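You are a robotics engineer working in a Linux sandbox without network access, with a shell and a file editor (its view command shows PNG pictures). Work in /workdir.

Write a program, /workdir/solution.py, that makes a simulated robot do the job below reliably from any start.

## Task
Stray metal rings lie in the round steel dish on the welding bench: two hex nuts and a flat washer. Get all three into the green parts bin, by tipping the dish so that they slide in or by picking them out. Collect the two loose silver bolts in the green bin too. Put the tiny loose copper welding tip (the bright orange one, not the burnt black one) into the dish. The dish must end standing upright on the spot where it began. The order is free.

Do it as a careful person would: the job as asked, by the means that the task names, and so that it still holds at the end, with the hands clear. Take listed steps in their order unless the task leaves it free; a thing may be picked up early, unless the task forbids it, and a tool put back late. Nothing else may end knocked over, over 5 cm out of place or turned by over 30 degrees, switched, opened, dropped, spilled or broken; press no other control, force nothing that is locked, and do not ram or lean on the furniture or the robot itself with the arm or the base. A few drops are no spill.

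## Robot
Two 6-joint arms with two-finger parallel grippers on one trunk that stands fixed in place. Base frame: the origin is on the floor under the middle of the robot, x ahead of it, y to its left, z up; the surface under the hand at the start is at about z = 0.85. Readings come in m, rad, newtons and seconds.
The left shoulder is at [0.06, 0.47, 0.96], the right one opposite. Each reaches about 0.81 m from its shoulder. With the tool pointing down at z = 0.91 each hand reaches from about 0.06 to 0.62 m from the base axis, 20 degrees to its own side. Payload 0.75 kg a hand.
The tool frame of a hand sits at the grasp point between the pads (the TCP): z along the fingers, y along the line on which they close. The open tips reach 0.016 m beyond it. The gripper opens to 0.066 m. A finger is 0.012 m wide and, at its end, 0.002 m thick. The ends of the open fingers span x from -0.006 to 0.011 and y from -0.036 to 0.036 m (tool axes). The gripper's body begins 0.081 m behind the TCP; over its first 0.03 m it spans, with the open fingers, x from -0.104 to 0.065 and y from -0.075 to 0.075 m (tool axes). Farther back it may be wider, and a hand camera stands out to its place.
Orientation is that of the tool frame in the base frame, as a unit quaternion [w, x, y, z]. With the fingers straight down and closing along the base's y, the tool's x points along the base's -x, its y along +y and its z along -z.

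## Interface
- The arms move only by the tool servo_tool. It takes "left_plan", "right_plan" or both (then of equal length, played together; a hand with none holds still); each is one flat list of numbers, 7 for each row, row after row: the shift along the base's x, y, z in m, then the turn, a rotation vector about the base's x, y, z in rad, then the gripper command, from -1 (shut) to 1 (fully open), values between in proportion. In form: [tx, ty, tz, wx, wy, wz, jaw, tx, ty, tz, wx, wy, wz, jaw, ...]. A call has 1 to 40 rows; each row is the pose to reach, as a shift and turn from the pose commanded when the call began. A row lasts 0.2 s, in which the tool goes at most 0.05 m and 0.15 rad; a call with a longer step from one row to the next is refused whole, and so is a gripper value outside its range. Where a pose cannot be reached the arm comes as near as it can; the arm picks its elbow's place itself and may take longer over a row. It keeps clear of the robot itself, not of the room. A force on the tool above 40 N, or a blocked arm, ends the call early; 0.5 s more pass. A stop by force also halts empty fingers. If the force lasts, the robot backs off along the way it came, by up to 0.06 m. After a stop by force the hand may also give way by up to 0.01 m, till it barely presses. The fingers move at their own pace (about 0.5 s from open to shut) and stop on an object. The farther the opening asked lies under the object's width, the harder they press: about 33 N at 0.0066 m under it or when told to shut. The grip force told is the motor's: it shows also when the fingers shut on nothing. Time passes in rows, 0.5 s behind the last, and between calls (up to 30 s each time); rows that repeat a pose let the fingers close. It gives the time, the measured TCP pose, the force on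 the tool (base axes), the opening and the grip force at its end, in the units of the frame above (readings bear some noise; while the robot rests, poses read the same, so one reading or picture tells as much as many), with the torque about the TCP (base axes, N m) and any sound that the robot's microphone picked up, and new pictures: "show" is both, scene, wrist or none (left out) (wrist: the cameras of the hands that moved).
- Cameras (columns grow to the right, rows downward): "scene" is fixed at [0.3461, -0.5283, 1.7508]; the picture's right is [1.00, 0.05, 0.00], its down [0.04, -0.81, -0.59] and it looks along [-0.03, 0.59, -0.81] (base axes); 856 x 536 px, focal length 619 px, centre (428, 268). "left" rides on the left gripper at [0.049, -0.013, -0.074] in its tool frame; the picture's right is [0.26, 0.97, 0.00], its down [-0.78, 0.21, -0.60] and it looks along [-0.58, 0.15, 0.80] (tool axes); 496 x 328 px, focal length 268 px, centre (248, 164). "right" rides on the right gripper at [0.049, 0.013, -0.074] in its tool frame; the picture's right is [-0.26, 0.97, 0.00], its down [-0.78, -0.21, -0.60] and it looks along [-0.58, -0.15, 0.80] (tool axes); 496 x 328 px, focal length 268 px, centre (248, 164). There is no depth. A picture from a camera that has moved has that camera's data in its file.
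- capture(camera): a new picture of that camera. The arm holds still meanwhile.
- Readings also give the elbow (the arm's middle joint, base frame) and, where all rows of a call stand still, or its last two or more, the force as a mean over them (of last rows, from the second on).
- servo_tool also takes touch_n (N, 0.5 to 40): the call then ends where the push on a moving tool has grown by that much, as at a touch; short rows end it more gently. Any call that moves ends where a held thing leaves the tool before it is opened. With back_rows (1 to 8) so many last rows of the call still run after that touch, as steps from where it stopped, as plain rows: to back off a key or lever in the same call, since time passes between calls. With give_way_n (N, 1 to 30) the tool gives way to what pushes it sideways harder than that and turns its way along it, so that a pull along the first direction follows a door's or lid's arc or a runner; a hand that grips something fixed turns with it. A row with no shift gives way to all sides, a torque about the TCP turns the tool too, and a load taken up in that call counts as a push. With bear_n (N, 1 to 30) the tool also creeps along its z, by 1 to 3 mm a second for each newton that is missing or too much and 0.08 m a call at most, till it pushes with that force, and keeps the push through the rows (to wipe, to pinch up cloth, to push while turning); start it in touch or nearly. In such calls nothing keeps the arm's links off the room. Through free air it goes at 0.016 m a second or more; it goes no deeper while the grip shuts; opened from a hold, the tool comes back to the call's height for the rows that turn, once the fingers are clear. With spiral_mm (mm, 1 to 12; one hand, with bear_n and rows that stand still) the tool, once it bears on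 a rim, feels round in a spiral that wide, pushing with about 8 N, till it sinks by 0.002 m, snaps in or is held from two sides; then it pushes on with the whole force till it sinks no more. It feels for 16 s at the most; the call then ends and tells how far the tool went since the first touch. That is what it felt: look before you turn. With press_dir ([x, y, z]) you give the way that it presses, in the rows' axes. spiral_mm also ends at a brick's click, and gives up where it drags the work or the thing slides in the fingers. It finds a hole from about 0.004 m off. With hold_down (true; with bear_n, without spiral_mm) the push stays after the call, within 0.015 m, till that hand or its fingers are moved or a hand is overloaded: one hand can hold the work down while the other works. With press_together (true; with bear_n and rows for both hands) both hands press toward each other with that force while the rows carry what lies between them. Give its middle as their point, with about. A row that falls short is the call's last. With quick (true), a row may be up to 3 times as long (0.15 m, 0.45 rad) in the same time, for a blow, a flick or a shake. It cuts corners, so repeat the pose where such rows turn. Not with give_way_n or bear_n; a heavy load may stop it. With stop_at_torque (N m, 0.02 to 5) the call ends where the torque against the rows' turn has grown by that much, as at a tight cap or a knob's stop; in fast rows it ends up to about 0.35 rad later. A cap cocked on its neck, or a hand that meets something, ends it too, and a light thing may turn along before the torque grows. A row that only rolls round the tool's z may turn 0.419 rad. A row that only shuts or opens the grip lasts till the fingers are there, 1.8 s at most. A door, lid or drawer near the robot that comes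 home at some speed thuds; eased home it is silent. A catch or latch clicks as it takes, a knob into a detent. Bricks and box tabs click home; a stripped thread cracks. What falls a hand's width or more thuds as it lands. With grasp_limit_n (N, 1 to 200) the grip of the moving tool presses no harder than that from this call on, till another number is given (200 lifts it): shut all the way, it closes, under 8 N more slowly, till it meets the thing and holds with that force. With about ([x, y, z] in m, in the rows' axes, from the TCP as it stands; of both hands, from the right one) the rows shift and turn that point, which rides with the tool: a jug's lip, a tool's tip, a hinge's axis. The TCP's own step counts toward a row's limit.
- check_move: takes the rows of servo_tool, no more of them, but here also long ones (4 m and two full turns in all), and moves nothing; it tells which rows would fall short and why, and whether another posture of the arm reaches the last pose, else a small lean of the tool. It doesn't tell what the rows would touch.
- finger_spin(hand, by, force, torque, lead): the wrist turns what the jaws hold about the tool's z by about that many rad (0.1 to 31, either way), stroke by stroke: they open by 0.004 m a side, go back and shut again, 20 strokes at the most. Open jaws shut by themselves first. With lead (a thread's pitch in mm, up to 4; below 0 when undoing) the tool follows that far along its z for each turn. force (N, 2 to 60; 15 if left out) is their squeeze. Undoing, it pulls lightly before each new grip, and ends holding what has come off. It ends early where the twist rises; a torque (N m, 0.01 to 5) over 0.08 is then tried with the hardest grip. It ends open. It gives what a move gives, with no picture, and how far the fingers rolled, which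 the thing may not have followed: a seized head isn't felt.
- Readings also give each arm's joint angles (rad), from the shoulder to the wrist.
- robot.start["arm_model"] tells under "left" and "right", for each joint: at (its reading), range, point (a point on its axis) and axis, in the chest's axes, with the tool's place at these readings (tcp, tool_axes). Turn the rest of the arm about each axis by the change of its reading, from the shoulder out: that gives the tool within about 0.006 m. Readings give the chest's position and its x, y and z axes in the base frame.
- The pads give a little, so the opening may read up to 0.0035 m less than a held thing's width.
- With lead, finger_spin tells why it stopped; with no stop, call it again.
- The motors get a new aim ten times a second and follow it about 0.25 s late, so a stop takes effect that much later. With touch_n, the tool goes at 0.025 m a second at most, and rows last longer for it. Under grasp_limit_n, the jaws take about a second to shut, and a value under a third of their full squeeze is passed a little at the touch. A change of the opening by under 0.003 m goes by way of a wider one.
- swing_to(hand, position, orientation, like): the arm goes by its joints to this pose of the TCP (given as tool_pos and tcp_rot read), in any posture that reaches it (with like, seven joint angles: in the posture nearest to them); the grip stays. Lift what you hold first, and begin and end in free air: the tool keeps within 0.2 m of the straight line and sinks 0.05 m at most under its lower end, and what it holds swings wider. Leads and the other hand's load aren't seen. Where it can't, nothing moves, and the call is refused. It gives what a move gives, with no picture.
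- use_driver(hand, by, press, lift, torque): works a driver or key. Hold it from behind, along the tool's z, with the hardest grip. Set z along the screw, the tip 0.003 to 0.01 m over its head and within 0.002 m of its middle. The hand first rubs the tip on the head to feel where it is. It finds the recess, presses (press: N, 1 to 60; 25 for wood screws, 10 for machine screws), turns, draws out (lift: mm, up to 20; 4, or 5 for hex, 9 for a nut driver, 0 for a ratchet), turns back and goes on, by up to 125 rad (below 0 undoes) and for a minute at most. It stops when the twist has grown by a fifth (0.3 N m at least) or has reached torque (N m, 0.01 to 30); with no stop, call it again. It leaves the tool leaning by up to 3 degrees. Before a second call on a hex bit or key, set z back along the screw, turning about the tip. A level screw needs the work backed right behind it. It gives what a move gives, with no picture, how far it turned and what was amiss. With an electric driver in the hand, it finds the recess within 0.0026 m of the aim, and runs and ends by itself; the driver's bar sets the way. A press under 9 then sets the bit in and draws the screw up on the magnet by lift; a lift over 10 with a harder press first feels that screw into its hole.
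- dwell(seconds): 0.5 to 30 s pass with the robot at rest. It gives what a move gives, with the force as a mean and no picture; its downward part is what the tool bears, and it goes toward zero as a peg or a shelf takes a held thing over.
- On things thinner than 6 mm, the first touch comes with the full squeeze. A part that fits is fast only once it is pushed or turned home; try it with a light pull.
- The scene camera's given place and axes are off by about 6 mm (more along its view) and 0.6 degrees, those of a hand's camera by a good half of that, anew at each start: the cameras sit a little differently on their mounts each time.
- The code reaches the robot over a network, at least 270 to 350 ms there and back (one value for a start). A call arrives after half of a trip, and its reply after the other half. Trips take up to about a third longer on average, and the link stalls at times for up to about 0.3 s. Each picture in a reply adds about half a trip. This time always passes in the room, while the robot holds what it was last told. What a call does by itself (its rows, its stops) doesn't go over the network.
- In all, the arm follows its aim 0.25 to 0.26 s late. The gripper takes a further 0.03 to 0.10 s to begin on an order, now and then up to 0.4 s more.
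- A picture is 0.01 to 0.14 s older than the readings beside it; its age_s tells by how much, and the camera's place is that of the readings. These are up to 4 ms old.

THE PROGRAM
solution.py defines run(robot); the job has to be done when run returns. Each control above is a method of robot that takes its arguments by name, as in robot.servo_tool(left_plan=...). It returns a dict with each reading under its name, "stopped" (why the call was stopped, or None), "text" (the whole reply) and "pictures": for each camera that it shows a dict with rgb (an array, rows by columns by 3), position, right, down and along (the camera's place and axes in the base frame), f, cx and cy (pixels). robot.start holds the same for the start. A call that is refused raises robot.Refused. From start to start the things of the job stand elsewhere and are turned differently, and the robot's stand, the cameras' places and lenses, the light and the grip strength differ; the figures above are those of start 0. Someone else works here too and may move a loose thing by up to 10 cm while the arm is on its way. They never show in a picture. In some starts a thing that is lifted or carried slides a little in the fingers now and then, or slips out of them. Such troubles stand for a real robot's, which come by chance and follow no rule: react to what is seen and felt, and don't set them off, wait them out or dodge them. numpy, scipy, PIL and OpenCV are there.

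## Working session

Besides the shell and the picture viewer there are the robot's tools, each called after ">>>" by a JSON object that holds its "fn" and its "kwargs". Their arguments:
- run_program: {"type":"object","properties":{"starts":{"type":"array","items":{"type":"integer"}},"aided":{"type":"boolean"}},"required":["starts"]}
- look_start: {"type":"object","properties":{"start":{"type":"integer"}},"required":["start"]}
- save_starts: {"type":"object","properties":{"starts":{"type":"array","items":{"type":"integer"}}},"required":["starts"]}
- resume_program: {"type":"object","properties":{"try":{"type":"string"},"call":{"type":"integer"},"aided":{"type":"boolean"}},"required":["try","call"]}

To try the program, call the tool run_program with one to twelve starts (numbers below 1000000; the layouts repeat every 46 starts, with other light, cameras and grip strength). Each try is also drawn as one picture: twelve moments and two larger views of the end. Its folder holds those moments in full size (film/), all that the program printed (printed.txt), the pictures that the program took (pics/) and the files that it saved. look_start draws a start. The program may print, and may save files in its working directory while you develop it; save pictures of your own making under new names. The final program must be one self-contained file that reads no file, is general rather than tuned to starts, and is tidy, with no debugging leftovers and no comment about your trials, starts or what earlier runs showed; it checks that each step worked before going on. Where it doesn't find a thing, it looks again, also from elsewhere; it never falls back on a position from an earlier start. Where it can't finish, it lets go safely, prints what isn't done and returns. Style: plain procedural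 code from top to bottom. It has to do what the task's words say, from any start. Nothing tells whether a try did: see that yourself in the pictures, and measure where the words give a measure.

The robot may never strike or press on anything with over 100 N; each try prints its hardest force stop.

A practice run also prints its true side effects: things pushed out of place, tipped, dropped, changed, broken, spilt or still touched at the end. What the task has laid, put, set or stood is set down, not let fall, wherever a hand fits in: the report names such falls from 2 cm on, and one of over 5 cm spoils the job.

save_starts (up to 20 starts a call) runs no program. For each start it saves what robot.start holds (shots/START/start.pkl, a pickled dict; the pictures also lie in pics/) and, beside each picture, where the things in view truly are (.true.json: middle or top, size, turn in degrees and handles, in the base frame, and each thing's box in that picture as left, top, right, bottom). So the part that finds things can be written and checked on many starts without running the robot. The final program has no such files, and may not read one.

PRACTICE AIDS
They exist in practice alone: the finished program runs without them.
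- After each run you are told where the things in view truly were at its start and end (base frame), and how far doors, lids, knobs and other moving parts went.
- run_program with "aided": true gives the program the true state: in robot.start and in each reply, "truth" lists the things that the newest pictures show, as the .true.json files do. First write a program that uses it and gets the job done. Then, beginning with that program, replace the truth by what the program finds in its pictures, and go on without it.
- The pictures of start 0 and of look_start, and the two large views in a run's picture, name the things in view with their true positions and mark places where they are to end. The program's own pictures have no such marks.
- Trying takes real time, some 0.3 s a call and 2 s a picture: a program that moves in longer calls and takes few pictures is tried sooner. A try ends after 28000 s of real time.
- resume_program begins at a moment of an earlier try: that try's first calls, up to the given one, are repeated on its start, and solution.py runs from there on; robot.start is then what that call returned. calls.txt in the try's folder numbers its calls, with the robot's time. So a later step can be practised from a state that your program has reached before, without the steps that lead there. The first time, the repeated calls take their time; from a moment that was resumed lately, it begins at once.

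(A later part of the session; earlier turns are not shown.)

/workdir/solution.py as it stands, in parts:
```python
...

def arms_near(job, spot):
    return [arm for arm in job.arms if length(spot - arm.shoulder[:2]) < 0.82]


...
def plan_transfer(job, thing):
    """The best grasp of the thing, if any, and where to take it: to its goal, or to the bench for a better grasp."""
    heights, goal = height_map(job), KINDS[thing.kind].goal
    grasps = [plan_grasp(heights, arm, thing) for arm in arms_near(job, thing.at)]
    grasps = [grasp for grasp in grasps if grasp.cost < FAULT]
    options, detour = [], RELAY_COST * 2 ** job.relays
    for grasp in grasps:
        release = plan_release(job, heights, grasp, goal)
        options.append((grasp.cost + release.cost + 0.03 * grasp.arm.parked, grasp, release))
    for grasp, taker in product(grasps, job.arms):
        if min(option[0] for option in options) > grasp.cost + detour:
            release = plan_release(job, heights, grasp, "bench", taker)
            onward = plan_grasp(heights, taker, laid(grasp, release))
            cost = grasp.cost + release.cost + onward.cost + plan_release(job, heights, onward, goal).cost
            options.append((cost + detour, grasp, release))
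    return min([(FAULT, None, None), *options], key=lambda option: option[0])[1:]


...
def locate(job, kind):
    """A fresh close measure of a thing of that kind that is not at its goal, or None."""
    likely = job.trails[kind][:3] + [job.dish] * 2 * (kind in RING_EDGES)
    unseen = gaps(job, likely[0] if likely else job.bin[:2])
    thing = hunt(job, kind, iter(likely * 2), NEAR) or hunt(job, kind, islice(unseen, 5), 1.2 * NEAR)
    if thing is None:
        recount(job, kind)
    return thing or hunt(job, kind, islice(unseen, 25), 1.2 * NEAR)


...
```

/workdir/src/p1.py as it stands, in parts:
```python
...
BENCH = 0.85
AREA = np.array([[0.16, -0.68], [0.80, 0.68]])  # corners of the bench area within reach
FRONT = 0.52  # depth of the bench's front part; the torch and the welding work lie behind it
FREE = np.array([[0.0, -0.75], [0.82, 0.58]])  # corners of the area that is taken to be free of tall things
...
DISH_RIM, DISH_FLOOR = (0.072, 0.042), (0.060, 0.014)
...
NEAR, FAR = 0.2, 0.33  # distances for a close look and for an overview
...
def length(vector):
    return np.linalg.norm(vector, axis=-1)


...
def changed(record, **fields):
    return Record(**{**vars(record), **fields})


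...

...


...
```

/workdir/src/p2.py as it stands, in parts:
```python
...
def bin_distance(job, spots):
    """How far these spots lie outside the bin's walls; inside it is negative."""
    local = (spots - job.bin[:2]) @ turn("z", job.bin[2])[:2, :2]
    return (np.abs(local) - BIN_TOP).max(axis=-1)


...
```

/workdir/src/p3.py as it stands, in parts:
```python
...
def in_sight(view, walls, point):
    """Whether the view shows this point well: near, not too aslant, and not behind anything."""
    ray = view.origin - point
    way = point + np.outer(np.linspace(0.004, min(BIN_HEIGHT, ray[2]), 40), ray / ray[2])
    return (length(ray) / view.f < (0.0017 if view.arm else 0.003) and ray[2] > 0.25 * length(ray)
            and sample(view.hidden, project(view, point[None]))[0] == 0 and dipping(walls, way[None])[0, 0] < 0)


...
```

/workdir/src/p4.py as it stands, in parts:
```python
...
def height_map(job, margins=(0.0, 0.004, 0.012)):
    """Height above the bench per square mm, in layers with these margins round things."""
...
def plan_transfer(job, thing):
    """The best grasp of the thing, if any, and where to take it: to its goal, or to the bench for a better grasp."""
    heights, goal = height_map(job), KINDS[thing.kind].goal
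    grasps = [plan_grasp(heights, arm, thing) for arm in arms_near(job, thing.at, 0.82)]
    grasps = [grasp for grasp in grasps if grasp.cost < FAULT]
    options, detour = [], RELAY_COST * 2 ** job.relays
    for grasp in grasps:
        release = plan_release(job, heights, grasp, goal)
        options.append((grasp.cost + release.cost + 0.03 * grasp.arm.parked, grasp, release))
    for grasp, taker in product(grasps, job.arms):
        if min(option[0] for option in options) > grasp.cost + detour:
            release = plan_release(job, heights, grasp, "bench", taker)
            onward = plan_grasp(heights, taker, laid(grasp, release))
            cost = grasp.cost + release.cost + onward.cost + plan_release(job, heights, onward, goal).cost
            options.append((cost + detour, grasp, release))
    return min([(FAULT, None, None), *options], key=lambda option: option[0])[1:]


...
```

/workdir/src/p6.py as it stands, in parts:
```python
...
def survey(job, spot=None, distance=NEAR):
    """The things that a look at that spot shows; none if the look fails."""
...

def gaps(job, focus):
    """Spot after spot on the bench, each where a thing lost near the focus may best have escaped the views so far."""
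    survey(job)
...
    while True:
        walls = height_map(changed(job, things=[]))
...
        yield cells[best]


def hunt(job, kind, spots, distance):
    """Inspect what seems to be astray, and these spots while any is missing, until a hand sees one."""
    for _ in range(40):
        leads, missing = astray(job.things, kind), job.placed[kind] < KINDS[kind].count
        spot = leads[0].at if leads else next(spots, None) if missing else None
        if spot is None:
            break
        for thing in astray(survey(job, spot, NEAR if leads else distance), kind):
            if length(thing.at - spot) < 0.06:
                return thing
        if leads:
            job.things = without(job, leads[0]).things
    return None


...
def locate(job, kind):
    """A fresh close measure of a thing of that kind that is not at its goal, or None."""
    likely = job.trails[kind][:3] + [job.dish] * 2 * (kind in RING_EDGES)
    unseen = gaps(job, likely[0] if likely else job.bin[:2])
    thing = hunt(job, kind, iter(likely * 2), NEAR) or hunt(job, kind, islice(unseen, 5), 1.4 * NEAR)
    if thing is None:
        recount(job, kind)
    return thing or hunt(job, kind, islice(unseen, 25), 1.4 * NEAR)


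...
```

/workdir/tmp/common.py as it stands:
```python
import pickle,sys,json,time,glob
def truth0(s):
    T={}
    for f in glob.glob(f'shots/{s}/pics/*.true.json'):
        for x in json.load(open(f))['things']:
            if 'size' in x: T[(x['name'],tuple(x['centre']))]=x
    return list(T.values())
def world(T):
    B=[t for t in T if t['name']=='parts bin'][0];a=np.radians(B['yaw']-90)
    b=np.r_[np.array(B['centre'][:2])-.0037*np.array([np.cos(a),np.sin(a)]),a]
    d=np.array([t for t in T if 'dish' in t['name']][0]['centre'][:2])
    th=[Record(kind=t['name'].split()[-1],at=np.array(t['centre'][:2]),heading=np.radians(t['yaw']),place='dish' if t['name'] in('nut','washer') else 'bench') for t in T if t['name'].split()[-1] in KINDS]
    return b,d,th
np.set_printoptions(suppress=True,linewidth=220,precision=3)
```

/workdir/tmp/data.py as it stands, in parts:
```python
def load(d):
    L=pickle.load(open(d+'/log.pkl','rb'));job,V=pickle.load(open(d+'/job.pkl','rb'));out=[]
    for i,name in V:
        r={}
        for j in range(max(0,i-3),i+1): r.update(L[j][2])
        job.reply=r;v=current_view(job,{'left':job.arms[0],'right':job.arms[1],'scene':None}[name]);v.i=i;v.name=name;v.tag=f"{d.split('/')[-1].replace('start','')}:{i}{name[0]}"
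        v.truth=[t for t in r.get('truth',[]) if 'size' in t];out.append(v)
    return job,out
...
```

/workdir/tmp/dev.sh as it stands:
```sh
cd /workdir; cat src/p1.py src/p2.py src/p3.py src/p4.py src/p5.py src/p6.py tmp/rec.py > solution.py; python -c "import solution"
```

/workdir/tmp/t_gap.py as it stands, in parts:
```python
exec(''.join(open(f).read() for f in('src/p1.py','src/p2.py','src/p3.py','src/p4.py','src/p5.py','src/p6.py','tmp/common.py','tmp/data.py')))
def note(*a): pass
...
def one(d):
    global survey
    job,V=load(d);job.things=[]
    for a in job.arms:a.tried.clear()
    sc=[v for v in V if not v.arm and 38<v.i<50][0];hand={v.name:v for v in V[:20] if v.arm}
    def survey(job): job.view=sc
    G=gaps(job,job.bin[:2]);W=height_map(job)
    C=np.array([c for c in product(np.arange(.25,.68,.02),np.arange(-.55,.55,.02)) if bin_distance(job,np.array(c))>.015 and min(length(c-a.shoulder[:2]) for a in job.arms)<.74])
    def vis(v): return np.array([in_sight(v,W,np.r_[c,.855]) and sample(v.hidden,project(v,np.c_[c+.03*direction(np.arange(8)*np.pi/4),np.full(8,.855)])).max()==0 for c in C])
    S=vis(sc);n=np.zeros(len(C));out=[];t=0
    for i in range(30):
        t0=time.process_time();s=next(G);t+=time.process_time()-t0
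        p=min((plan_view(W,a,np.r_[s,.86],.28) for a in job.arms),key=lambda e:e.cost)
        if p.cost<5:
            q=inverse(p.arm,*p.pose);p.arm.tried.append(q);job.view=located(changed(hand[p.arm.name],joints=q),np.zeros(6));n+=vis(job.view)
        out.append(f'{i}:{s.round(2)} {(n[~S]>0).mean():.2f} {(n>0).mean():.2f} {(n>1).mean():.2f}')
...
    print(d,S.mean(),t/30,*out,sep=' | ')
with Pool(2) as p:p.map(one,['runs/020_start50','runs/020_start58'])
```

View /workdir/tmp/v.png

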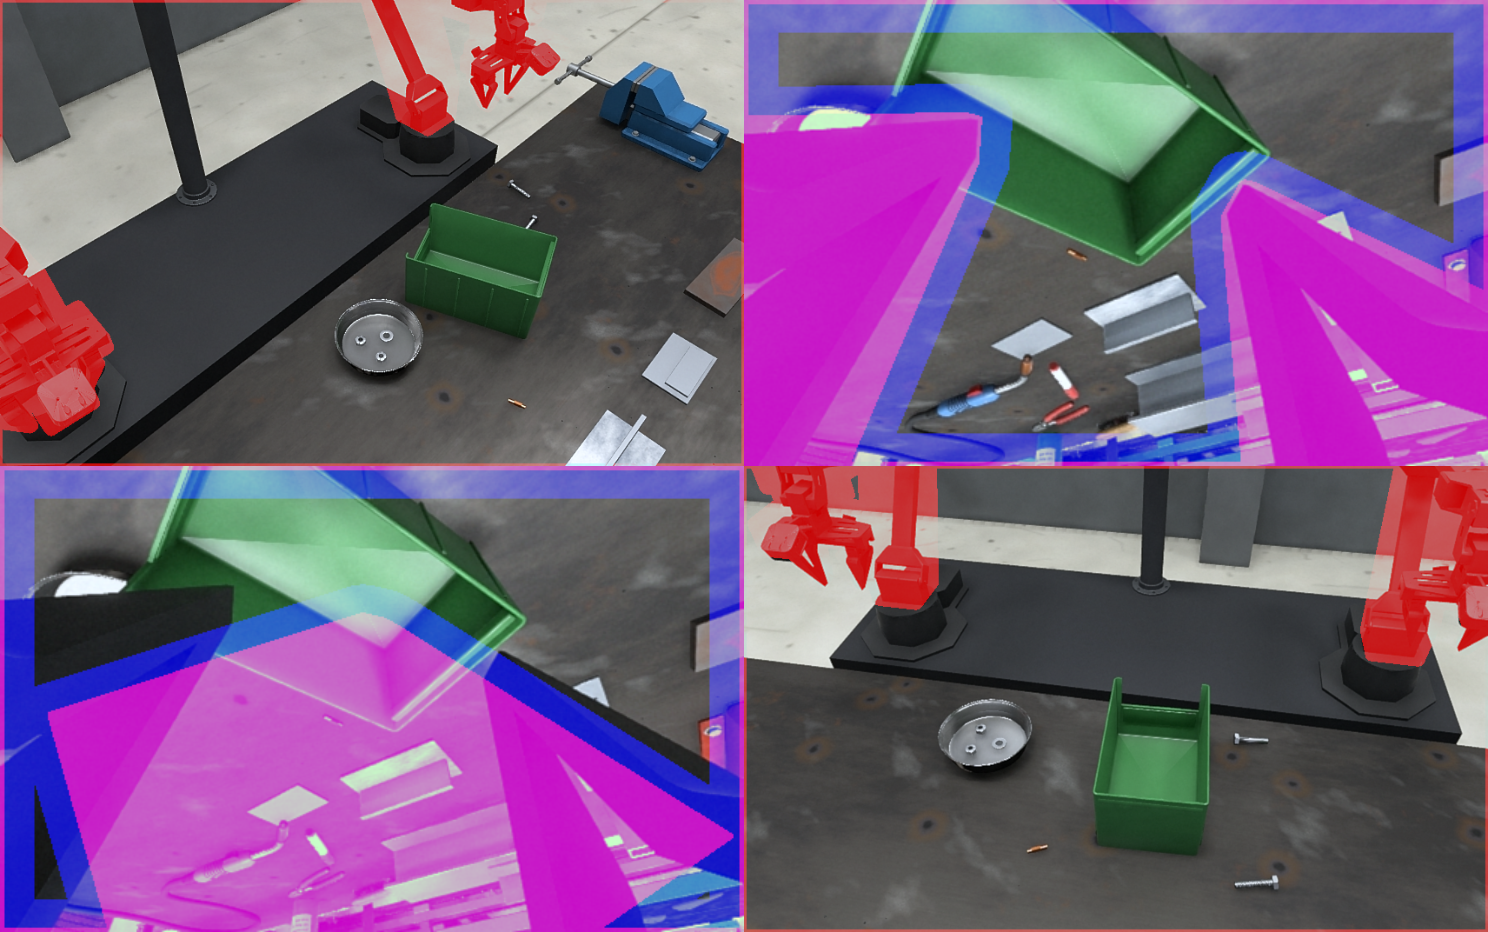

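```bash
cd /workdir && python - <<'E'
s=open('src/p6.py').read()
a=s.index('def gaps');b=s.index('def hunt')
s=s[:a]+'''def gaps(job, focus):
    """Spot after spot on the bench, each where a thing lost near the focus may best have escaped the views so far."""
    survey(job)
    grid = np.array(list(product(job.edge + np.arange(0.02, FRONT, 0.025), np.arange(AREA[0, 1], FREE[1, 1], 0.025))))
    cells = np.array([cell for cell in grid if bin_distance(job, cell) > 0.02 and arms_near(job, cell, 0.76)])
    doubt, distances = np.exp(-length(cells - focus) / 0.3), length(cells[:, None] - cells)
    while True:
        walls = height_map(changed(job, things=[]))
        hidden = [not in_sight(job.view, walls, np.r_[cell, BENCH + 0.015]) for cell in cells]
        doubt[~((distances < 0.03) @ hidden)] *= 0.15
        best = (doubt * ((distances < 0.07) @ doubt)).argmax()
        doubt[distances[best] < 0.06] *= 0.4
        yield cells[best]


'''+s[b:]
s=s.replace('1.2 * NEAR','1.4 * NEAR')
open('src/p6.py','w').write(s)
def sub(f,a,b):
    s=open(f).read(); assert s.count(a)==1,(f,a,s.count(a)); open(f,'w').write(s.replace(a,b))
sub('src/p1.py','''def arms_near(job, spot):
    return [arm for arm in job.arms if length(spot - arm.shoulder[:2]) < 0.82]''','''def arms_near(job, spot, distance):
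    return [arm for arm in job.arms if length(spot - arm.shoulder[:2]) < distance]''')
sub('src/p4.py','arms_near(job, thing.at)','arms_near(job, thing.at, 0.82)')
sub('tmp/t_gap.py','.86],.24)','.86],.28)')
sub('tmp/t_gap.py','np.arange(-.6,.6,.02)','np.arange(-.55,.55,.02)')
sub('tmp/t_gap.py',"    print(d,S.mean()","""        if i in(4,14,29):
            im=np.zeros((300,600,3),np.uint8)
            for c,k,sv in zip(C,n,S): cv2.rectangle(im,(int(c[1]*500+300),int(c[0]*500-80)),(int(c[1]*500+308),int(c[0]*500-72)),(200*int(sv),int(min(k*127,255)),60),-1)
            cv2.imwrite(f'tmp/g{d[-2:]}_{i}.png',im)
    print(d,S.mean()""")
E
export OMP_NUM_THREADS=1 OPENBLAS_NUM_THREADS=1; python tmp/t_gap.py; python -c "
import cv2,numpy as np
cv2.imwrite('tmp/v.png',np.hstack([np.vstack([cv2.imread(f'tmp/g{s}_{i}.png') for i in(4,14,29)]) for s in(50,58)]))"
```

```text
(no output)
```

View /workdir/tmp/v.png

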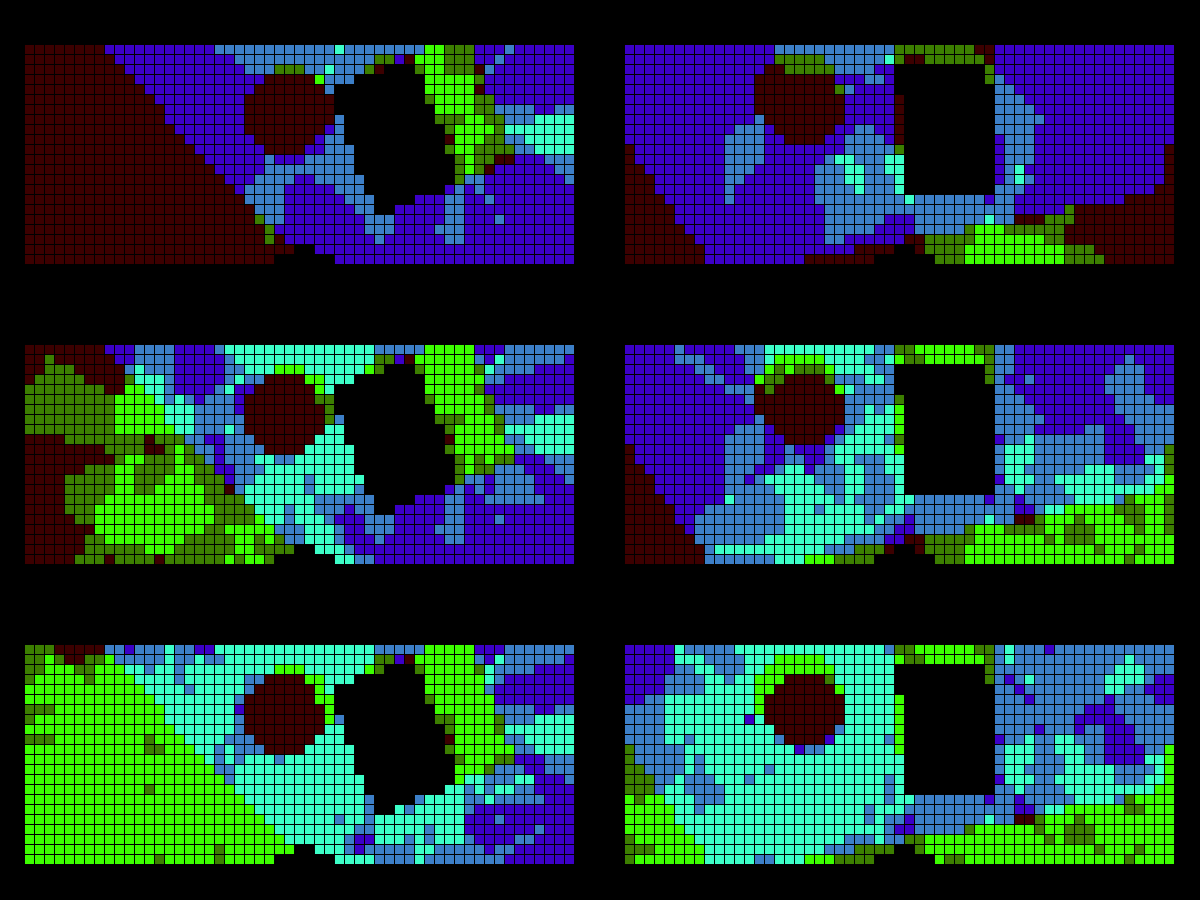

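```bash
cd /workdir && python - <<'E'
def sub(f,a,b):
    s=open(f).read(); assert s.count(a)==1,(f,a,s.count(a)); open(f,'w').write(s.replace(a,b))
sub('src/p6.py','''    cells = np.array([cell for cell in grid if bin_distance(job, cell) > 0.02 and arms_near(job, cell, 0.76)])
''','''    grid = grid[np.minimum(bin_distance(job, grid), length(grid - job.dish) - DISH_RIM[0]) > 0.02]
    cells = np.array([cell for cell in grid if arms_near(job, cell, 0.76)])
''')
sub('src/p6.py','islice(unseen, 25)','islice(unseen, 32)')
sub('src/p6.py','for _ in range(40):\n        leads','for _ in range(45):\n        leads')
sub('tmp/t_gap.py','range(30)','range(37)');sub('tmp/t_gap.py',"sep=' | ')","sep=' | ',flush=True)");sub('tmp/t_gap.py',"*out,","*out[::4],")
E
export OMP_NUM_THREADS=1 OPENBLAS_NUM_THREADS=1; python tmp/t_gap.py; python tmp/final.py; sh tmp/dev.sh
```

```text
runs/020_start50 | 0.5060018467220684 | 0.057195068433333864 | 0:[0.38 0.32] 0.06 0.07 0.00 | 4:[0.3  0.02] 0.20 0.36 0.07 | 8:[ 0.43 -0.3 ] 0.53 0.60 0.19 | 12:[ 0.45 -0.5 ] 0.84 0.76 0.33 | 16:[0.33 0.37] 0.86 0.79 0.43 | 20:[0.63 0.4 ] 0.87 0.83 0.54 | 24:[ 0.7  -0.63] 0.89 0.87 0.62 | 28:[0.58 0.12] 0.90 0.91 0.70 | 32:[ 0.35 -0.2 ] 0.91 0.94 0.77 | 36:[ 0.25 -0.25] 0.91 0.95 0.83
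runs/020_start58 | 0.7297047970479705 | 0.06229328560000032 | 0:[0.27 0.1 ] 0.04 0.04 0.00 | 4:[0.59 0.32] 0.31 0.25 0.07 | 8:[0.24 0.2 ] 0.56 0.43 0.12 | 12:[0.39 0.55] 0.65 0.62 0.23 | 16:[ 0.52 -0.63] 0.82 0.75 0.31 | 20:[ 0.52 -0.18] 0.82 0.85 0.42 | 24:[ 0.42 -0.03] 0.83 0.90 0.49 | 28:[ 0.57 -0.68] 0.84 0.91 0.63 | 32:[0.54 0.55] 0.84 0.94 0.77 | 36:[0.64 0.52] 0.85 0.95 0.82
1364 lines
```

>>> {"fn": "run_program", "kwargs": {"starts": [50,94,64,66,68,69,71,73,74,76,77,78], "aided": true}}

```text
start 50: the program ran to its end; ended at 665 s after 315 calls; force stops 0; side effects: none; picture: runs/021_start50/film.png
truly, at the start (base frame, m): washer middle [0.37, -0.012, 0.865], turned -90.0 degrees; parts bin middle [0.416, 0.183, 0.912], turned -69.0 degrees; nut middle [0.394, -0.052, 0.868], turned -90.0 degrees; nut middle [0.346, -0.052, 0.868], turned -90.0 degrees; bolt middle [0.395, 0.395, 0.859], turned -85.0 degrees; bolt middle [0.318, 0.477, 0.859], turned -6.0 degrees; new contact tip middle [0.608, 0.041, 0.853], turned 16.0 degrees; steel parts dish middle [0.37, -0.032, 0.871], turned -90.0 degrees
truly, at the end (base frame, m): washer middle [0.436, 0.162, 0.855], turned -86.0 degrees; parts bin middle [0.416, 0.183, 0.912], turned -69.0 degrees; nut middle [0.406, 0.134, 0.858], turned -131.0 degrees; nut middle [0.398, 0.211, 0.858], turned 128.0 degrees; bolt middle [0.359, 0.141, 0.863], turned -75.0 degrees; bolt middle [0.436, 0.172, 0.863], turned -76.0 degrees; new contact tip middle [0.377, -0.022, 0.867], turned 52.0 degrees; steel parts dish middle [0.37, -0.034, 0.871], turned -90.0 degrees; vice handle middle [0.217, 0.88, 0.928], turned to 0.0 degrees (shut 0.0, open 8640.0)
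truly, parts that move: vice handle turns from 0 (shut) to 8640 (open) degrees: 0 at the start, 0 to 0 on the way, 0 at the end; vice jaw slides from 0 (shut) to 96 (open) mm: 0 at the start, 0 to 0 on the way, 0 at the end

start 94: the program ran to its end; ended at 652 s after 306 calls; force stops 1, the hardest at 40 N; side effects: none; picture: runs/021_start94/film.png
truly, at the start (base frame, m): washer middle [0.37, -0.179, 0.865], turned -90.0 degrees; parts bin middle [0.42, 0.031, 0.912], turned 32.0 degrees; nut middle [0.394, -0.219, 0.868], turned -90.0 degrees; nut middle [0.346, -0.219, 0.868], turned -90.0 degrees; bolt middle [0.244, 0.219, 0.859], turned 18.0 degrees; bolt middle [0.315, 0.323, 0.859], turned -69.0 degrees; new contact tip middle [0.617, -0.122, 0.853], turned 113.0 degrees; steel parts dish middle [0.37, -0.199, 0.871], turned -90.0 degrees
truly, at the end (base frame, m): washer middle [0.484, 0.006, 0.855], turned 34.0 degrees; parts bin middle [0.42, 0.031, 0.912], turned 32.0 degrees; nut middle [0.485, -0.002, 0.861], turned -30.0 degrees; nut middle [0.476, 0.041, 0.858], turned 93.0 degrees; bolt middle [0.431, 0.03, 0.862], turned -151.0 degrees; bolt middle [0.431, -0.017, 0.861], turned 37.0 degrees; new contact tip middle [0.375, -0.199, 0.867], turned 41.0 degrees; steel parts dish middle [0.373, -0.199, 0.871], turned -90.0 degrees; vice handle middle [0.217, 0.78, 0.928], turned to 0.0 degrees (shut 0.0, open 8640.0); vice jaw middle [0.392, 0.78, 0.912], slid to 0.0 (shut 0.0, open 0.096)
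truly, parts that move: vice handle turns from 0 (shut) to 8640 (open) degrees: 0 at the start, 0 to 0 on the way, 0 at the end; vice jaw slides from 0 (shut) to 96 (open) mm: 0 at the start, 0 to 0 on the way, 0 at the end

start 64: the program ran to its end; ended at 685 s after 307 calls; force stops 0; side effects: none; picture: runs/021_start64/film.png
truly, at the start (base frame, m): washer middle [0.37, -0.259, 0.865], turned -90.0 degrees; parts bin middle [0.362, -0.011, 0.912], turned 76.0 degrees; nut middle [0.394, -0.299, 0.868], turned -90.0 degrees; nut middle [0.346, -0.299, 0.868], turned -90.0 degrees; bolt middle [0.318, 0.249, 0.859], turned -150.0 degrees; bolt middle [0.439, 0.306, 0.859], turned -119.0 degrees; new contact tip middle [0.556, -0.227, 0.853], turned -147.0 degrees; steel parts dish middle [0.37, -0.279, 0.871], turned -90.0 degrees; vice handle middle [0.217, 0.63, 0.928], turned to 0.0 degrees (shut 0.0, open 8640.0); vice jaw middle [0.391, 0.63, 0.912], slid to 0.0 (shut 0.0, open 0.096)
truly, at the end (base frame, m): washer middle [0.372, 0.009, 0.855], turned 83.0 degrees; parts bin middle [0.363, -0.011, 0.912], turned 75.0 degrees; nut middle [0.402, 0.032, 0.858], turned -166.0 degrees; nut middle [0.391, -0.005, 0.858], turned -42.0 degrees; bolt middle [0.416, -0.019, 0.863], turned -114.0 degrees; bolt middle [0.355, -0.022, 0.864], turned -108.0 degrees; new contact tip middle [0.376, -0.281, 0.867], turned -179.0 degrees; steel parts dish middle [0.371, -0.279, 0.871], turned -90.0 degrees; vice handle middle [0.217, 0.63, 0.928], turned to 0.0 degrees (shut 0.0, open 8640.0); vice jaw middle [0.391, 0.63, 0.912], slid to 0.0 (shut 0.0, open 0.096)
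truly, parts that move: vice handle turns from 0 (shut) to 8640 (open) degrees: 0 at the start, 0 to 0 on the way, 0 at the end; vice jaw slides from 0 (shut) to 96 (open) mm: 0 at the start, 0 to 0 on the way, 0 at the end; turntable speed dial turns from 0 (shut) to 180 (open) degrees: 90 at the start, 90 to 90 on the way, 90 at the end
Carrying was broken off: stopped in row 11 (left hand): the held thing left the tool; the commanded pose is now the measured one

start 66: the program ran to its end; ended at 692 s after 313 calls; force stops 0; side effects: none; picture: runs/021_start66/film.png
truly, at the start (base frame, m): washer middle [0.42, -0.008, 0.865], turned -90.0 degrees; parts bin middle [0.423, 0.218, 0.912], turned -2.0 degrees; nut middle [0.444, -0.048, 0.868], turned -90.0 degrees; nut middle [0.396, -0.048, 0.868], turned -90.0 degrees; bolt middle [0.431, 0.413, 0.859], turned -74.0 degrees; bolt middle [0.561, 0.318, 0.859], turned -87.0 degrees; new contact tip middle [0.619, 0.083, 0.853], turned 172.0 degrees; steel parts dish middle [0.42, -0.028, 0.871], turned -90.0 degrees
truly, at the end (base frame, m): washer middle [0.439, 0.217, 0.855], turned 164.0 degrees; parts bin middle [0.423, 0.218, 0.912], turned -2.0 degrees; nut middle [0.387, 0.219, 0.858], turned 140.0 degrees; nut middle [0.454, 0.2, 0.858], turned -22.0 degrees; bolt middle [0.43, 0.243, 0.861], turned -179.0 degrees; bolt middle [0.429, 0.202, 0.866], turned 177.0 degrees; new contact tip middle [0.426, -0.024, 0.867], turned 153.0 degrees; steel parts dish middle [0.421, -0.029, 0.871], turned -90.0 degrees
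truly, parts that move: vice handle turns from 0 (shut) to 8640 (open) degrees: 0 at the start, 0 to 0 on the way, 0 at the end

start 68: the program ran to its end; ended at 838 s after 401 calls; force stops 0; side effects: none; picture: runs/021_start68/film.png
truly, at the start (base frame, m): washer middle [0.542, -0.23, 0.865], turned -90.0 degrees; parts bin middle [0.527, -0.077, 0.912], turned 89.0 degrees; nut middle [0.566, -0.27, 0.868], turned -90.0 degrees; nut middle [0.518, -0.27, 0.868], turned -90.0 degrees; bolt middle [0.405, 0.059, 0.859], turned -70.0 degrees; bolt middle [0.586, 0.087, 0.859], turned 74.0 degrees; new contact tip middle [0.663, -0.294, 0.853], turned 100.0 degrees; steel parts dish middle [0.542, -0.25, 0.871], turned -90.0 degrees; vice handle middle [0.217, 0.78, 0.928], turned to 0.0 degrees (shut 0.0, open 8640.0); vice jaw middle [0.392, 0.78, 0.912], slid to 0.0 (shut 0.0, open 0.096)
truly, at the end (base frame, m): washer middle [0.547, -0.036, 0.855], turned -108.0 degrees; parts bin middle [0.527, -0.077, 0.912], turned 90.0 degrees; nut middle [0.524, -0.043, 0.858], turned -149.0 degrees; nut middle [0.578, -0.03, 0.858], turned 152.0 degrees; bolt middle [0.547, -0.093, 0.863], turned -83.0 degrees; bolt middle [0.53, -0.09, 0.863], turned 99.0 degrees; new contact tip middle [0.547, -0.248, 0.867], turned 20.0 degrees; steel parts dish middle [0.544, -0.249, 0.871], turned -91.0 degrees; vice handle middle [0.217, 0.78, 0.928], turned to 0.0 degrees (shut 0.0, open 8640.0); vice jaw middle [0.392, 0.78, 0.912], slid to 0.0 (shut 0.0, open 0.096)
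truly, parts that move: vice handle turns from 0 (shut) to 8640 (open) degrees: 0 at the start, 0 to 0 on the way, 0 at the end; vice jaw slides from 0 (shut) to 96 (open) mm: 0 at the start, 0 to 0 on the way, 0 at the end; torch trigger slides from 0 (shut) to 4 (open) mm: -0 at the start, -0 to -0 on the way, -0 at the end

start 69: the program ran to its end; ended at 625 s after 301 calls; force stops 0; side effects: none; picture: runs/021_start69/film.png
truly, at the start (base frame, m): washer middle [0.37, -0.226, 0.865], turned -90.0 degrees; parts bin middle [0.364, -0.056, 0.912], turned -80.0 degrees; nut middle [0.394, -0.266, 0.868], turned -90.0 degrees; nut middle [0.346, -0.266, 0.868], turned -90.0 degrees; bolt middle [0.328, 0.079, 0.859], turned -23.0 degrees; bolt middle [0.379, 0.178, 0.859], turned -64.0 degrees; new contact tip middle [0.615, -0.176, 0.853], turned 85.0 degrees; steel parts dish middle [0.37, -0.246, 0.871], turned -90.0 degrees
truly, at the end (base frame, m): washer middle [0.364, -0.036, 0.855], turned -128.0 degrees; parts bin middle [0.364, -0.056, 0.912], turned -80.0 degrees; nut middle [0.346, -0.038, 0.859], turned -137.0 degrees; nut middle [0.363, -0.073, 0.858], turned 159.0 degrees; bolt middle [0.393, -0.043, 0.862], turned -83.0 degrees; bolt middle [0.316, -0.079, 0.861], turned 97.0 degrees; new contact tip middle [0.376, -0.245, 0.867], turned 35.0 degrees; steel parts dish middle [0.375, -0.24, 0.871], turned -91.0 degrees
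truly, parts that move: vice handle turns from 0 (shut) to 8640 (open) degrees: 0 at the start, 0 to 0 on the way, 0 at the end; torch trigger slides from 0 (shut) to 4 (open) mm: -0 at the start, -0 to -0 on the way, -0 at the end

start 71: the program ran to its end; ended at 864 s after 414 calls; force stops 0; side effects: none; picture: runs/021_start71/film.png
truly, at the start (base frame, m): washer middle [0.42, -0.16, 0.865], turned -90.0 degrees; parts bin middle [0.507, 0.057, 0.912], turned -116.0 degrees; nut middle [0.444, -0.2, 0.868], turned -90.0 degrees; nut middle [0.396, -0.2, 0.868], turned -90.0 degrees; bolt middle [0.417, 0.352, 0.859], turned -56.0 degrees; bolt middle [0.352, 0.242, 0.859], turned 160.0 degrees; new contact tip middle [0.604, -0.188, 0.853], turned -172.0 degrees; steel parts dish middle [0.42, -0.18, 0.871], turned -90.0 degrees
truly, at the end (base frame, m): washer middle [0.493, 0.085, 0.855], turned -131.0 degrees; parts bin middle [0.507, 0.057, 0.912], turned -116.0 degrees; nut middle [0.463, 0.097, 0.858], turned -170.0 degrees; nut middle [0.476, 0.044, 0.858], turned 121.0 degrees; bolt middle [0.514, 0.064, 0.863], turned -115.0 degrees; bolt middle [0.435, 0.087, 0.863], turned -118.0 degrees; new contact tip middle [0.419, -0.171, 0.867], turned 112.0 degrees; steel parts dish middle [0.42, -0.179, 0.871], turned -90.0 degrees
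truly, parts that move: vice handle turns from 0 (shut) to 8640 (open) degrees: 0 at the start, 0 to 0 on the way, 0 at the end; torch trigger slides from 0 (shut) to 4 (open) mm: -0 at the start, -0 to -0 on the way, -0 at the end

start 73: the program ran to its end; ended at 790 s after 361 calls; force stops 0; side effects: none; picture: runs/021_start73/film.png
truly, at the start (base frame, m): washer middle [0.37, -0.212, 0.865], turned -90.0 degrees; parts bin middle [0.43, -0.02, 0.912], turned 65.0 degrees; nut middle [0.394, -0.252, 0.868], turned -90.0 degrees; nut middle [0.346, -0.252, 0.868], turned -90.0 degrees; bolt middle [0.263, 0.21, 0.859], turned -29.0 degrees; bolt middle [0.457, 0.327, 0.859], turned 114.0 degrees; new contact tip middle [0.589, -0.23, 0.853], turned 163.0 degrees; steel parts dish middle [0.37, -0.232, 0.871], turned -90.0 degrees
truly, at the end (base frame, m): washer middle [0.44, 0.013, 0.855], turned 141.0 degrees; parts bin middle [0.43, -0.02, 0.912], turned 65.0 degrees; nut middle [0.473, 0.01, 0.858], turned -175.0 degrees; nut middle [0.435, 0.018, 0.861], turned 126.0 degrees; bolt middle [0.497, -0.021, 0.861], turned 74.0 degrees; bolt middle [0.45, -0.045, 0.863], turned -110.0 degrees; new contact tip middle [0.369, -0.221, 0.867], turned 136.0 degrees; steel parts dish middle [0.37, -0.231, 0.871], turned -90.0 degrees; vice handle middle [0.217, 0.88, 0.928], turned to 0.0 degrees (shut 0.0, open 8640.0)
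truly, parts that move: vice handle turns from 0 (shut) to 8640 (open) degrees: 0 at the start, 0 to 0 on the way, 0 at the end; torch trigger slides from 0 (shut) to 4 (open) mm: -0 at the start, -0 to -0 on the way, -0 at the end
Carrying was broken off: stopped in row 8 (left hand): the held thing left the tool; the commanded pose is now the measured one

start 74: the program ran to its end; ended at 671 s after 311 calls; force stops 0; side effects: none; picture: runs/021_start74/film.png
truly, at the start (base frame, m): washer middle [0.37, -0.324, 0.865], turned -90.0 degrees; parts bin middle [0.414, -0.107, 0.912], turned -155.0 degrees; nut middle [0.394, -0.364, 0.868], turned -90.0 degrees; nut middle [0.346, -0.364, 0.868], turned -90.0 degrees; bolt middle [0.33, 0.202, 0.859], turned 169.0 degrees; bolt middle [0.414, 0.117, 0.859], turned -84.0 degrees; new contact tip middle [0.585, -0.291, 0.853], turned 36.0 degrees; steel parts dish middle [0.37, -0.344, 0.871], turned -90.0 degrees; vice handle middle [0.217, 0.83, 0.928], turned to 0.0 degrees (shut 0.0, open 8640.0); vice jaw middle [0.392, 0.83, 0.912], slid to 0.0 (shut 0.0, open 0.096)
truly, at the end (base frame, m): washer middle [0.424, -0.077, 0.855], turned 179.0 degrees; parts bin middle [0.414, -0.107, 0.912], turned -155.0 degrees; nut middle [0.403, -0.042, 0.858], turned 148.0 degrees; nut middle [0.433, -0.094, 0.859], turned 86.0 degrees; bolt middle [0.396, -0.055, 0.867], turned 17.0 degrees; bolt middle [0.375, -0.078, 0.863], turned 23.0 degrees; new contact tip middle [0.373, -0.348, 0.867], turned 131.0 degrees; steel parts dish middle [0.37, -0.344, 0.871], turned -90.0 degrees; vice handle middle [0.217, 0.83, 0.928], turned to 0.0 degrees (shut 0.0, open 8640.0); vice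 jaw middle [0.392, 0.83, 0.912], slid to 0.0 (shut 0.0, open 0.096)
truly, parts that move: vice handle turns from 0 (shut) to 8640 (open) degrees: 0 at the start, 0 to 0 on the way, 0 at the end; vice jaw slides from 0 (shut) to 96 (open) mm: 0 at the start, 0 to 0 on the way, 0 at the end; torch trigger slides from 0 (shut) to 4 (open) mm: -0 at the start, -0 to -0 on the way, -0 at the end

start 76: the program ran to its end; ended at 843 s after 391 calls; force stops 1, the hardest at 40 N; side effects: none; picture: runs/021_start76/film.png
truly, at the start (base frame, m): washer middle [0.37, -0.049, 0.865], turned -90.0 degrees; parts bin middle [0.399, 0.236, 0.912], turned 132.0 degrees; nut middle [0.394, -0.089, 0.868], turned -90.0 degrees; nut middle [0.346, -0.089, 0.868], turned -90.0 degrees; bolt middle [0.294, 0.454, 0.859], turned -35.0 degrees; bolt middle [0.453, 0.492, 0.859], turned 12.0 degrees; new contact tip middle [0.523, -0.024, 0.853], turned -78.0 degrees; steel parts dish middle [0.37, -0.069, 0.871], turned -90.0 degrees
truly, at the end (base frame, m): washer middle [0.444, 0.214, 0.855], turned 144.0 degrees; parts bin middle [0.399, 0.236, 0.912], turned 132.0 degrees; nut middle [0.425, 0.253, 0.858], turned -104.0 degrees; nut middle [0.404, 0.213, 0.858], turned -72.0 degrees; bolt middle [0.413, 0.223, 0.863], turned -52.0 degrees; bolt middle [0.454, 0.265, 0.863], turned 134.0 degrees; new contact tip middle [0.368, -0.062, 0.867], turned -96.0 degrees; steel parts dish middle [0.37, -0.069, 0.871], turned -89.0 degrees
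truly, parts that move: vice handle turns from 0 (shut) to 8640 (open) degrees: 0 at the start, 0 to 0 on the way, 0 at the end; turntable speed dial turns from 0 (shut) to 180 (open) degrees: 90 at the start, 90 to 90 on the way, 90 at the end; vice jaw slides from 0 (shut) to 96 (open) mm: 0 at the start, 0 to 0 on the way, 0 at the end
Carrying was broken off: stopped in row 10 (left hand): the held thing left the tool; the commanded pose is now the measured one

start 77: the program ran to its end; ended at 714 s after 342 calls; force stops 0; side effects: none; picture: runs/021_start77/film.png
truly, at the start (base frame, m): washer middle [0.471, -0.23, 0.865], turned -90.0 degrees; parts bin middle [0.491, -0.05, 0.912], turned -90.0 degrees; nut middle [0.495, -0.27, 0.868], turned -90.0 degrees; nut middle [0.447, -0.27, 0.868], turned -90.0 degrees; bolt middle [0.504, 0.288, 0.859], turned 48.0 degrees; bolt middle [0.532, 0.074, 0.859], turned 153.0 degrees; new contact tip middle [0.709, -0.318, 0.853], turned 176.0 degrees; steel parts dish middle [0.471, -0.25, 0.871], turned -90.0 degrees; vice handle middle [0.267, 0.78, 0.928], turned to 0.0 degrees (shut 0.0, open 8640.0); vice jaw middle [0.441, 0.78, 0.912], slid to 0.0 (shut 0.0, open 0.096)
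truly, at the end (base frame, m): parts bin middle [0.492, -0.05, 0.912], turned -90.0 degrees; bolt middle [0.464, -0.056, 0.859], turned 82.0 degrees; new contact tip middle [0.474, -0.249, 0.867], turned -147.0 degrees; steel parts dish middle [0.473, -0.247, 0.871], turned -91.0 degrees
truly, parts that move: vice handle turns from 0 (shut) to 8640 (open) degrees: 0 at the start, 0 to 0 on the way, 0 at the end; vice jaw slides from 0 (shut) to 96 (open) mm: 0 at the start, 0 to 0 on the way, 0 at the end; torch trigger slides from 0 (shut) to 4 (open) mm: -0 at the start, -0 to -0 on the way, -0 at the end
Trying again: the nut has been moved
Trying again: the tip is not seen where it was

start 78: the program ran to its end; ended at 863 s after 390 calls; force stops 0; side effects: none; picture: runs/021_start78/film.png
truly, at the start (base frame, m): washer middle [0.37, -0.15, 0.865], turned -90.0 degrees; parts bin middle [0.377, 0.084, 0.912], turned 31.0 degrees; nut middle [0.394, -0.19, 0.868], turned -90.0 degrees; nut middle [0.346, -0.19, 0.868], turned -90.0 degrees; bolt middle [0.357, 0.34, 0.859], turned 158.0 degrees; bolt middle [0.419, 0.418, 0.859], turned -56.0 degrees; new contact tip middle [0.504, -0.146, 0.853], turned 162.0 degrees; steel parts dish middle [0.37, -0.17, 0.871], turned -90.0 degrees
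truly, at the end (base frame, m): washer middle [0.414, 0.034, 0.855], turned -147.0 degrees; parts bin middle [0.377, 0.084, 0.912], turned 31.0 degrees; nut middle [0.412, 0.031, 0.861], turned -145.0 degrees; nut middle [0.418, 0.033, 0.869], turned -88.0 degrees; bolt middle [0.378, 0.107, 0.861], turned -146.0 degrees; bolt middle [0.381, 0.059, 0.862], turned 30.0 degrees; new contact tip middle [0.379, -0.163, 0.867], turned -40.0 degrees; steel parts dish middle [0.371, -0.169, 0.871], turned -90.0 degrees
truly, parts that move: vice jaw slides from 0 (shut) to 96 (open) mm: 0 at the start, 0 to 0 on the way, 0 at the end; vice handle turns from 0 (shut) to 8640 (open) degrees: 0 at the start, 0 to 0 on the way, 0 at the end
Trying again: the nut has been moved
```

```bash
cd /workdir; python tmp/rep.py 'runs/021*' | grep -v PLAN | cut -c1-170 | head -60; cat > tmp/last.py <<'E'
import pickle,glob,sys,numpy as np
for r in sorted(glob.glob(sys.argv[1])):
    L=pickle.load(open(r+'/log.pkl','rb'));S={}
    for n,k,o in L[-32:]:
        for t in o.get('truth',[]):
            if 'size' in t and t['name'] in('nut','washer','bolt','parts bin'): S[t['name'],tuple(np.round(t['centre'],2))]=t
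    B=[t for t in S.values() if t['name']=='parts bin'][-1];a=np.radians(B['yaw']-90);R=np.array([[np.cos(a),-np.sin(a)],[np.sin(a),np.cos(a)]])
    print(r,sorted(t['name']+('' if (abs((np.array(t['centre'][:2])-B['centre'][:2])@R)<[.115,.072]).all() else '!OUT') for t in S.values() if t['name']!='parts bin'))
E
python tmp/last.py 'runs/021_start77'; python tmp/last.py 'runs/020_start49';python tmp/last.py 'runs/020_start56'
```

```text
== runs/021_start50 calls 316 views 18 plans 6 miss [1.6 3.  5.8] binchk min 121 worst [229   0] ['[0.94, 1.78]']
  303    truth nut moved [  77.  160. -146.] to [0.406 0.134 0.858]
  303    truth bolt moved [  43. -222. -145.] to [0.436 0.172 0.863]
== runs/021_start64 calls 308 views 18 plans 7 miss [1.2 2.2 3.1] binchk min 10 worst [181   0] ['[0.63, 1.76]']
  207 SETBACK stopped in row 11 (left hand): the held thing left the tool; the commanded pose is now the measured one
  299    truth bolt moved [  33. -259. -173.] to [ 0.355 -0.022  0.864]
== runs/021_start66 calls 314 views 17 plans 6 miss [1.9 3.  3.5] binchk min 106 worst [231   0] ['[1.09, 1.99]']
  305    truth nut moved [  34.  214. -155.] to [0.454 0.2   0.858]
  305    truth bolt moved [  -2. -211. -158.] to [0.429 0.202 0.866]
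== runs/021_start68 calls 402 views 19 plans 8 miss [1.8 3.7 6.3] binchk min 181 worst [212   0] ['[0.86, 1.61]']
== runs/021_start69 calls 302 views 17 plans 6 miss [1.4 2.8 5.3] binchk min 182 worst [221   0] ['[0.99, 1.9]']
  69    truth dish moved [4. 4. 0.] to [ 0.374 -0.242  0.871]
  282    truth dish moved [2. 2. 0.] to [ 0.376 -0.24   0.871]
== runs/021_start71 calls 415 views 21 plans 9 miss [1.3 3.5 5.5] binchk min 189 worst [210   0] ['[0.99, 1.93]']
  406    truth bolt moved [  99.  -46. -146.] to [0.514 0.064 0.863]
== runs/021_start73 calls 362 views 25 plans 7 miss [1.4 2.5 5.2] binchk min 84 worst [84  5] ['[0.8, 2.07]']
  249 SETBACK stopped in row 8 (left hand): the held thing left the tool; the commanded pose is now the measured one
  353    truth bolt moved [ 117. -265. -160.] to [ 0.45  -0.045  0.863]
== runs/021_start74 calls 312 views 17 plans 6 miss [1.4 2.4 4.5] binchk min 119 worst [227   0] ['[0.9, 2.05]']
== runs/021_start76 calls 392 views 20 plans 9 miss [1.7 3.  6.3] binchk min 177 worst [207   0] ['[0.8, 1.59]']
  73 SETBACK stopped in row 10 (left hand): the held thing left the tool; the commanded pose is now the measured one
  94 SETBACK regrasp
  319 !! servo_tool stopped in row 1 (left hand): the force on the tool passed its limit at 40 N (the read
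  383    truth nut moved [  31.  268. -144.] to [0.404 0.213 0.858]
== runs/021_start77 calls 343 views 19 plans 8 miss [1.7 3.7 5.4] binchk min 223 worst [229   0] ['[1.03, 1.57]']
  99    truth nut moved [-51.  31.   0.] to [ 0.444 -0.239  0.868]
  100 SETBACK the nut has been moved
  171    truth dish moved [2. 3. 0.] to [ 0.473 -0.247  0.871]
  278 SETBACK the tip is not seen where it was
  332    truth nut moved [  40.  168. -178.] to [ 0.478 -0.066  0.858]
  332    truth bolt moved [  15.  -22. -157.] to [ 0.425 -0.045  0.861]
== runs/021_start78 calls 391 views 27 plans 7 miss [1.5 3.  7.3] binchk min 170 worst [223   0] ['[0.84, 2.21]']
  107    truth nut moved [-22.  49.   0.] to [ 0.372 -0.141  0.868]
  108 SETBACK the nut has been moved
  378    truth bolt moved [  25. -286. -148.] to [0.381 0.059 0.862]
== runs/021_start94 calls 307 views 17 plans 6 miss [1.9 3.6 5.1] binchk min 11 worst [248   0] ['[0.88, 1.95]']
  71 !! servo_tool stopped in row 1 (right hand): the force on the tool passed its limit at 40 N (the rea
  148    truth dish moved [3. 0. 0.] to [ 0.373 -0.199  0.871]
runs/021_start77 ['bolt', 'bolt', 'nut', 'nut', 'washer']
runs/020_start49 ['bolt', 'bolt', 'nut', 'nut', 'washer']
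runs/020_start56 ['bolt', 'bolt', 'nut', 'nut', 'washer']
```

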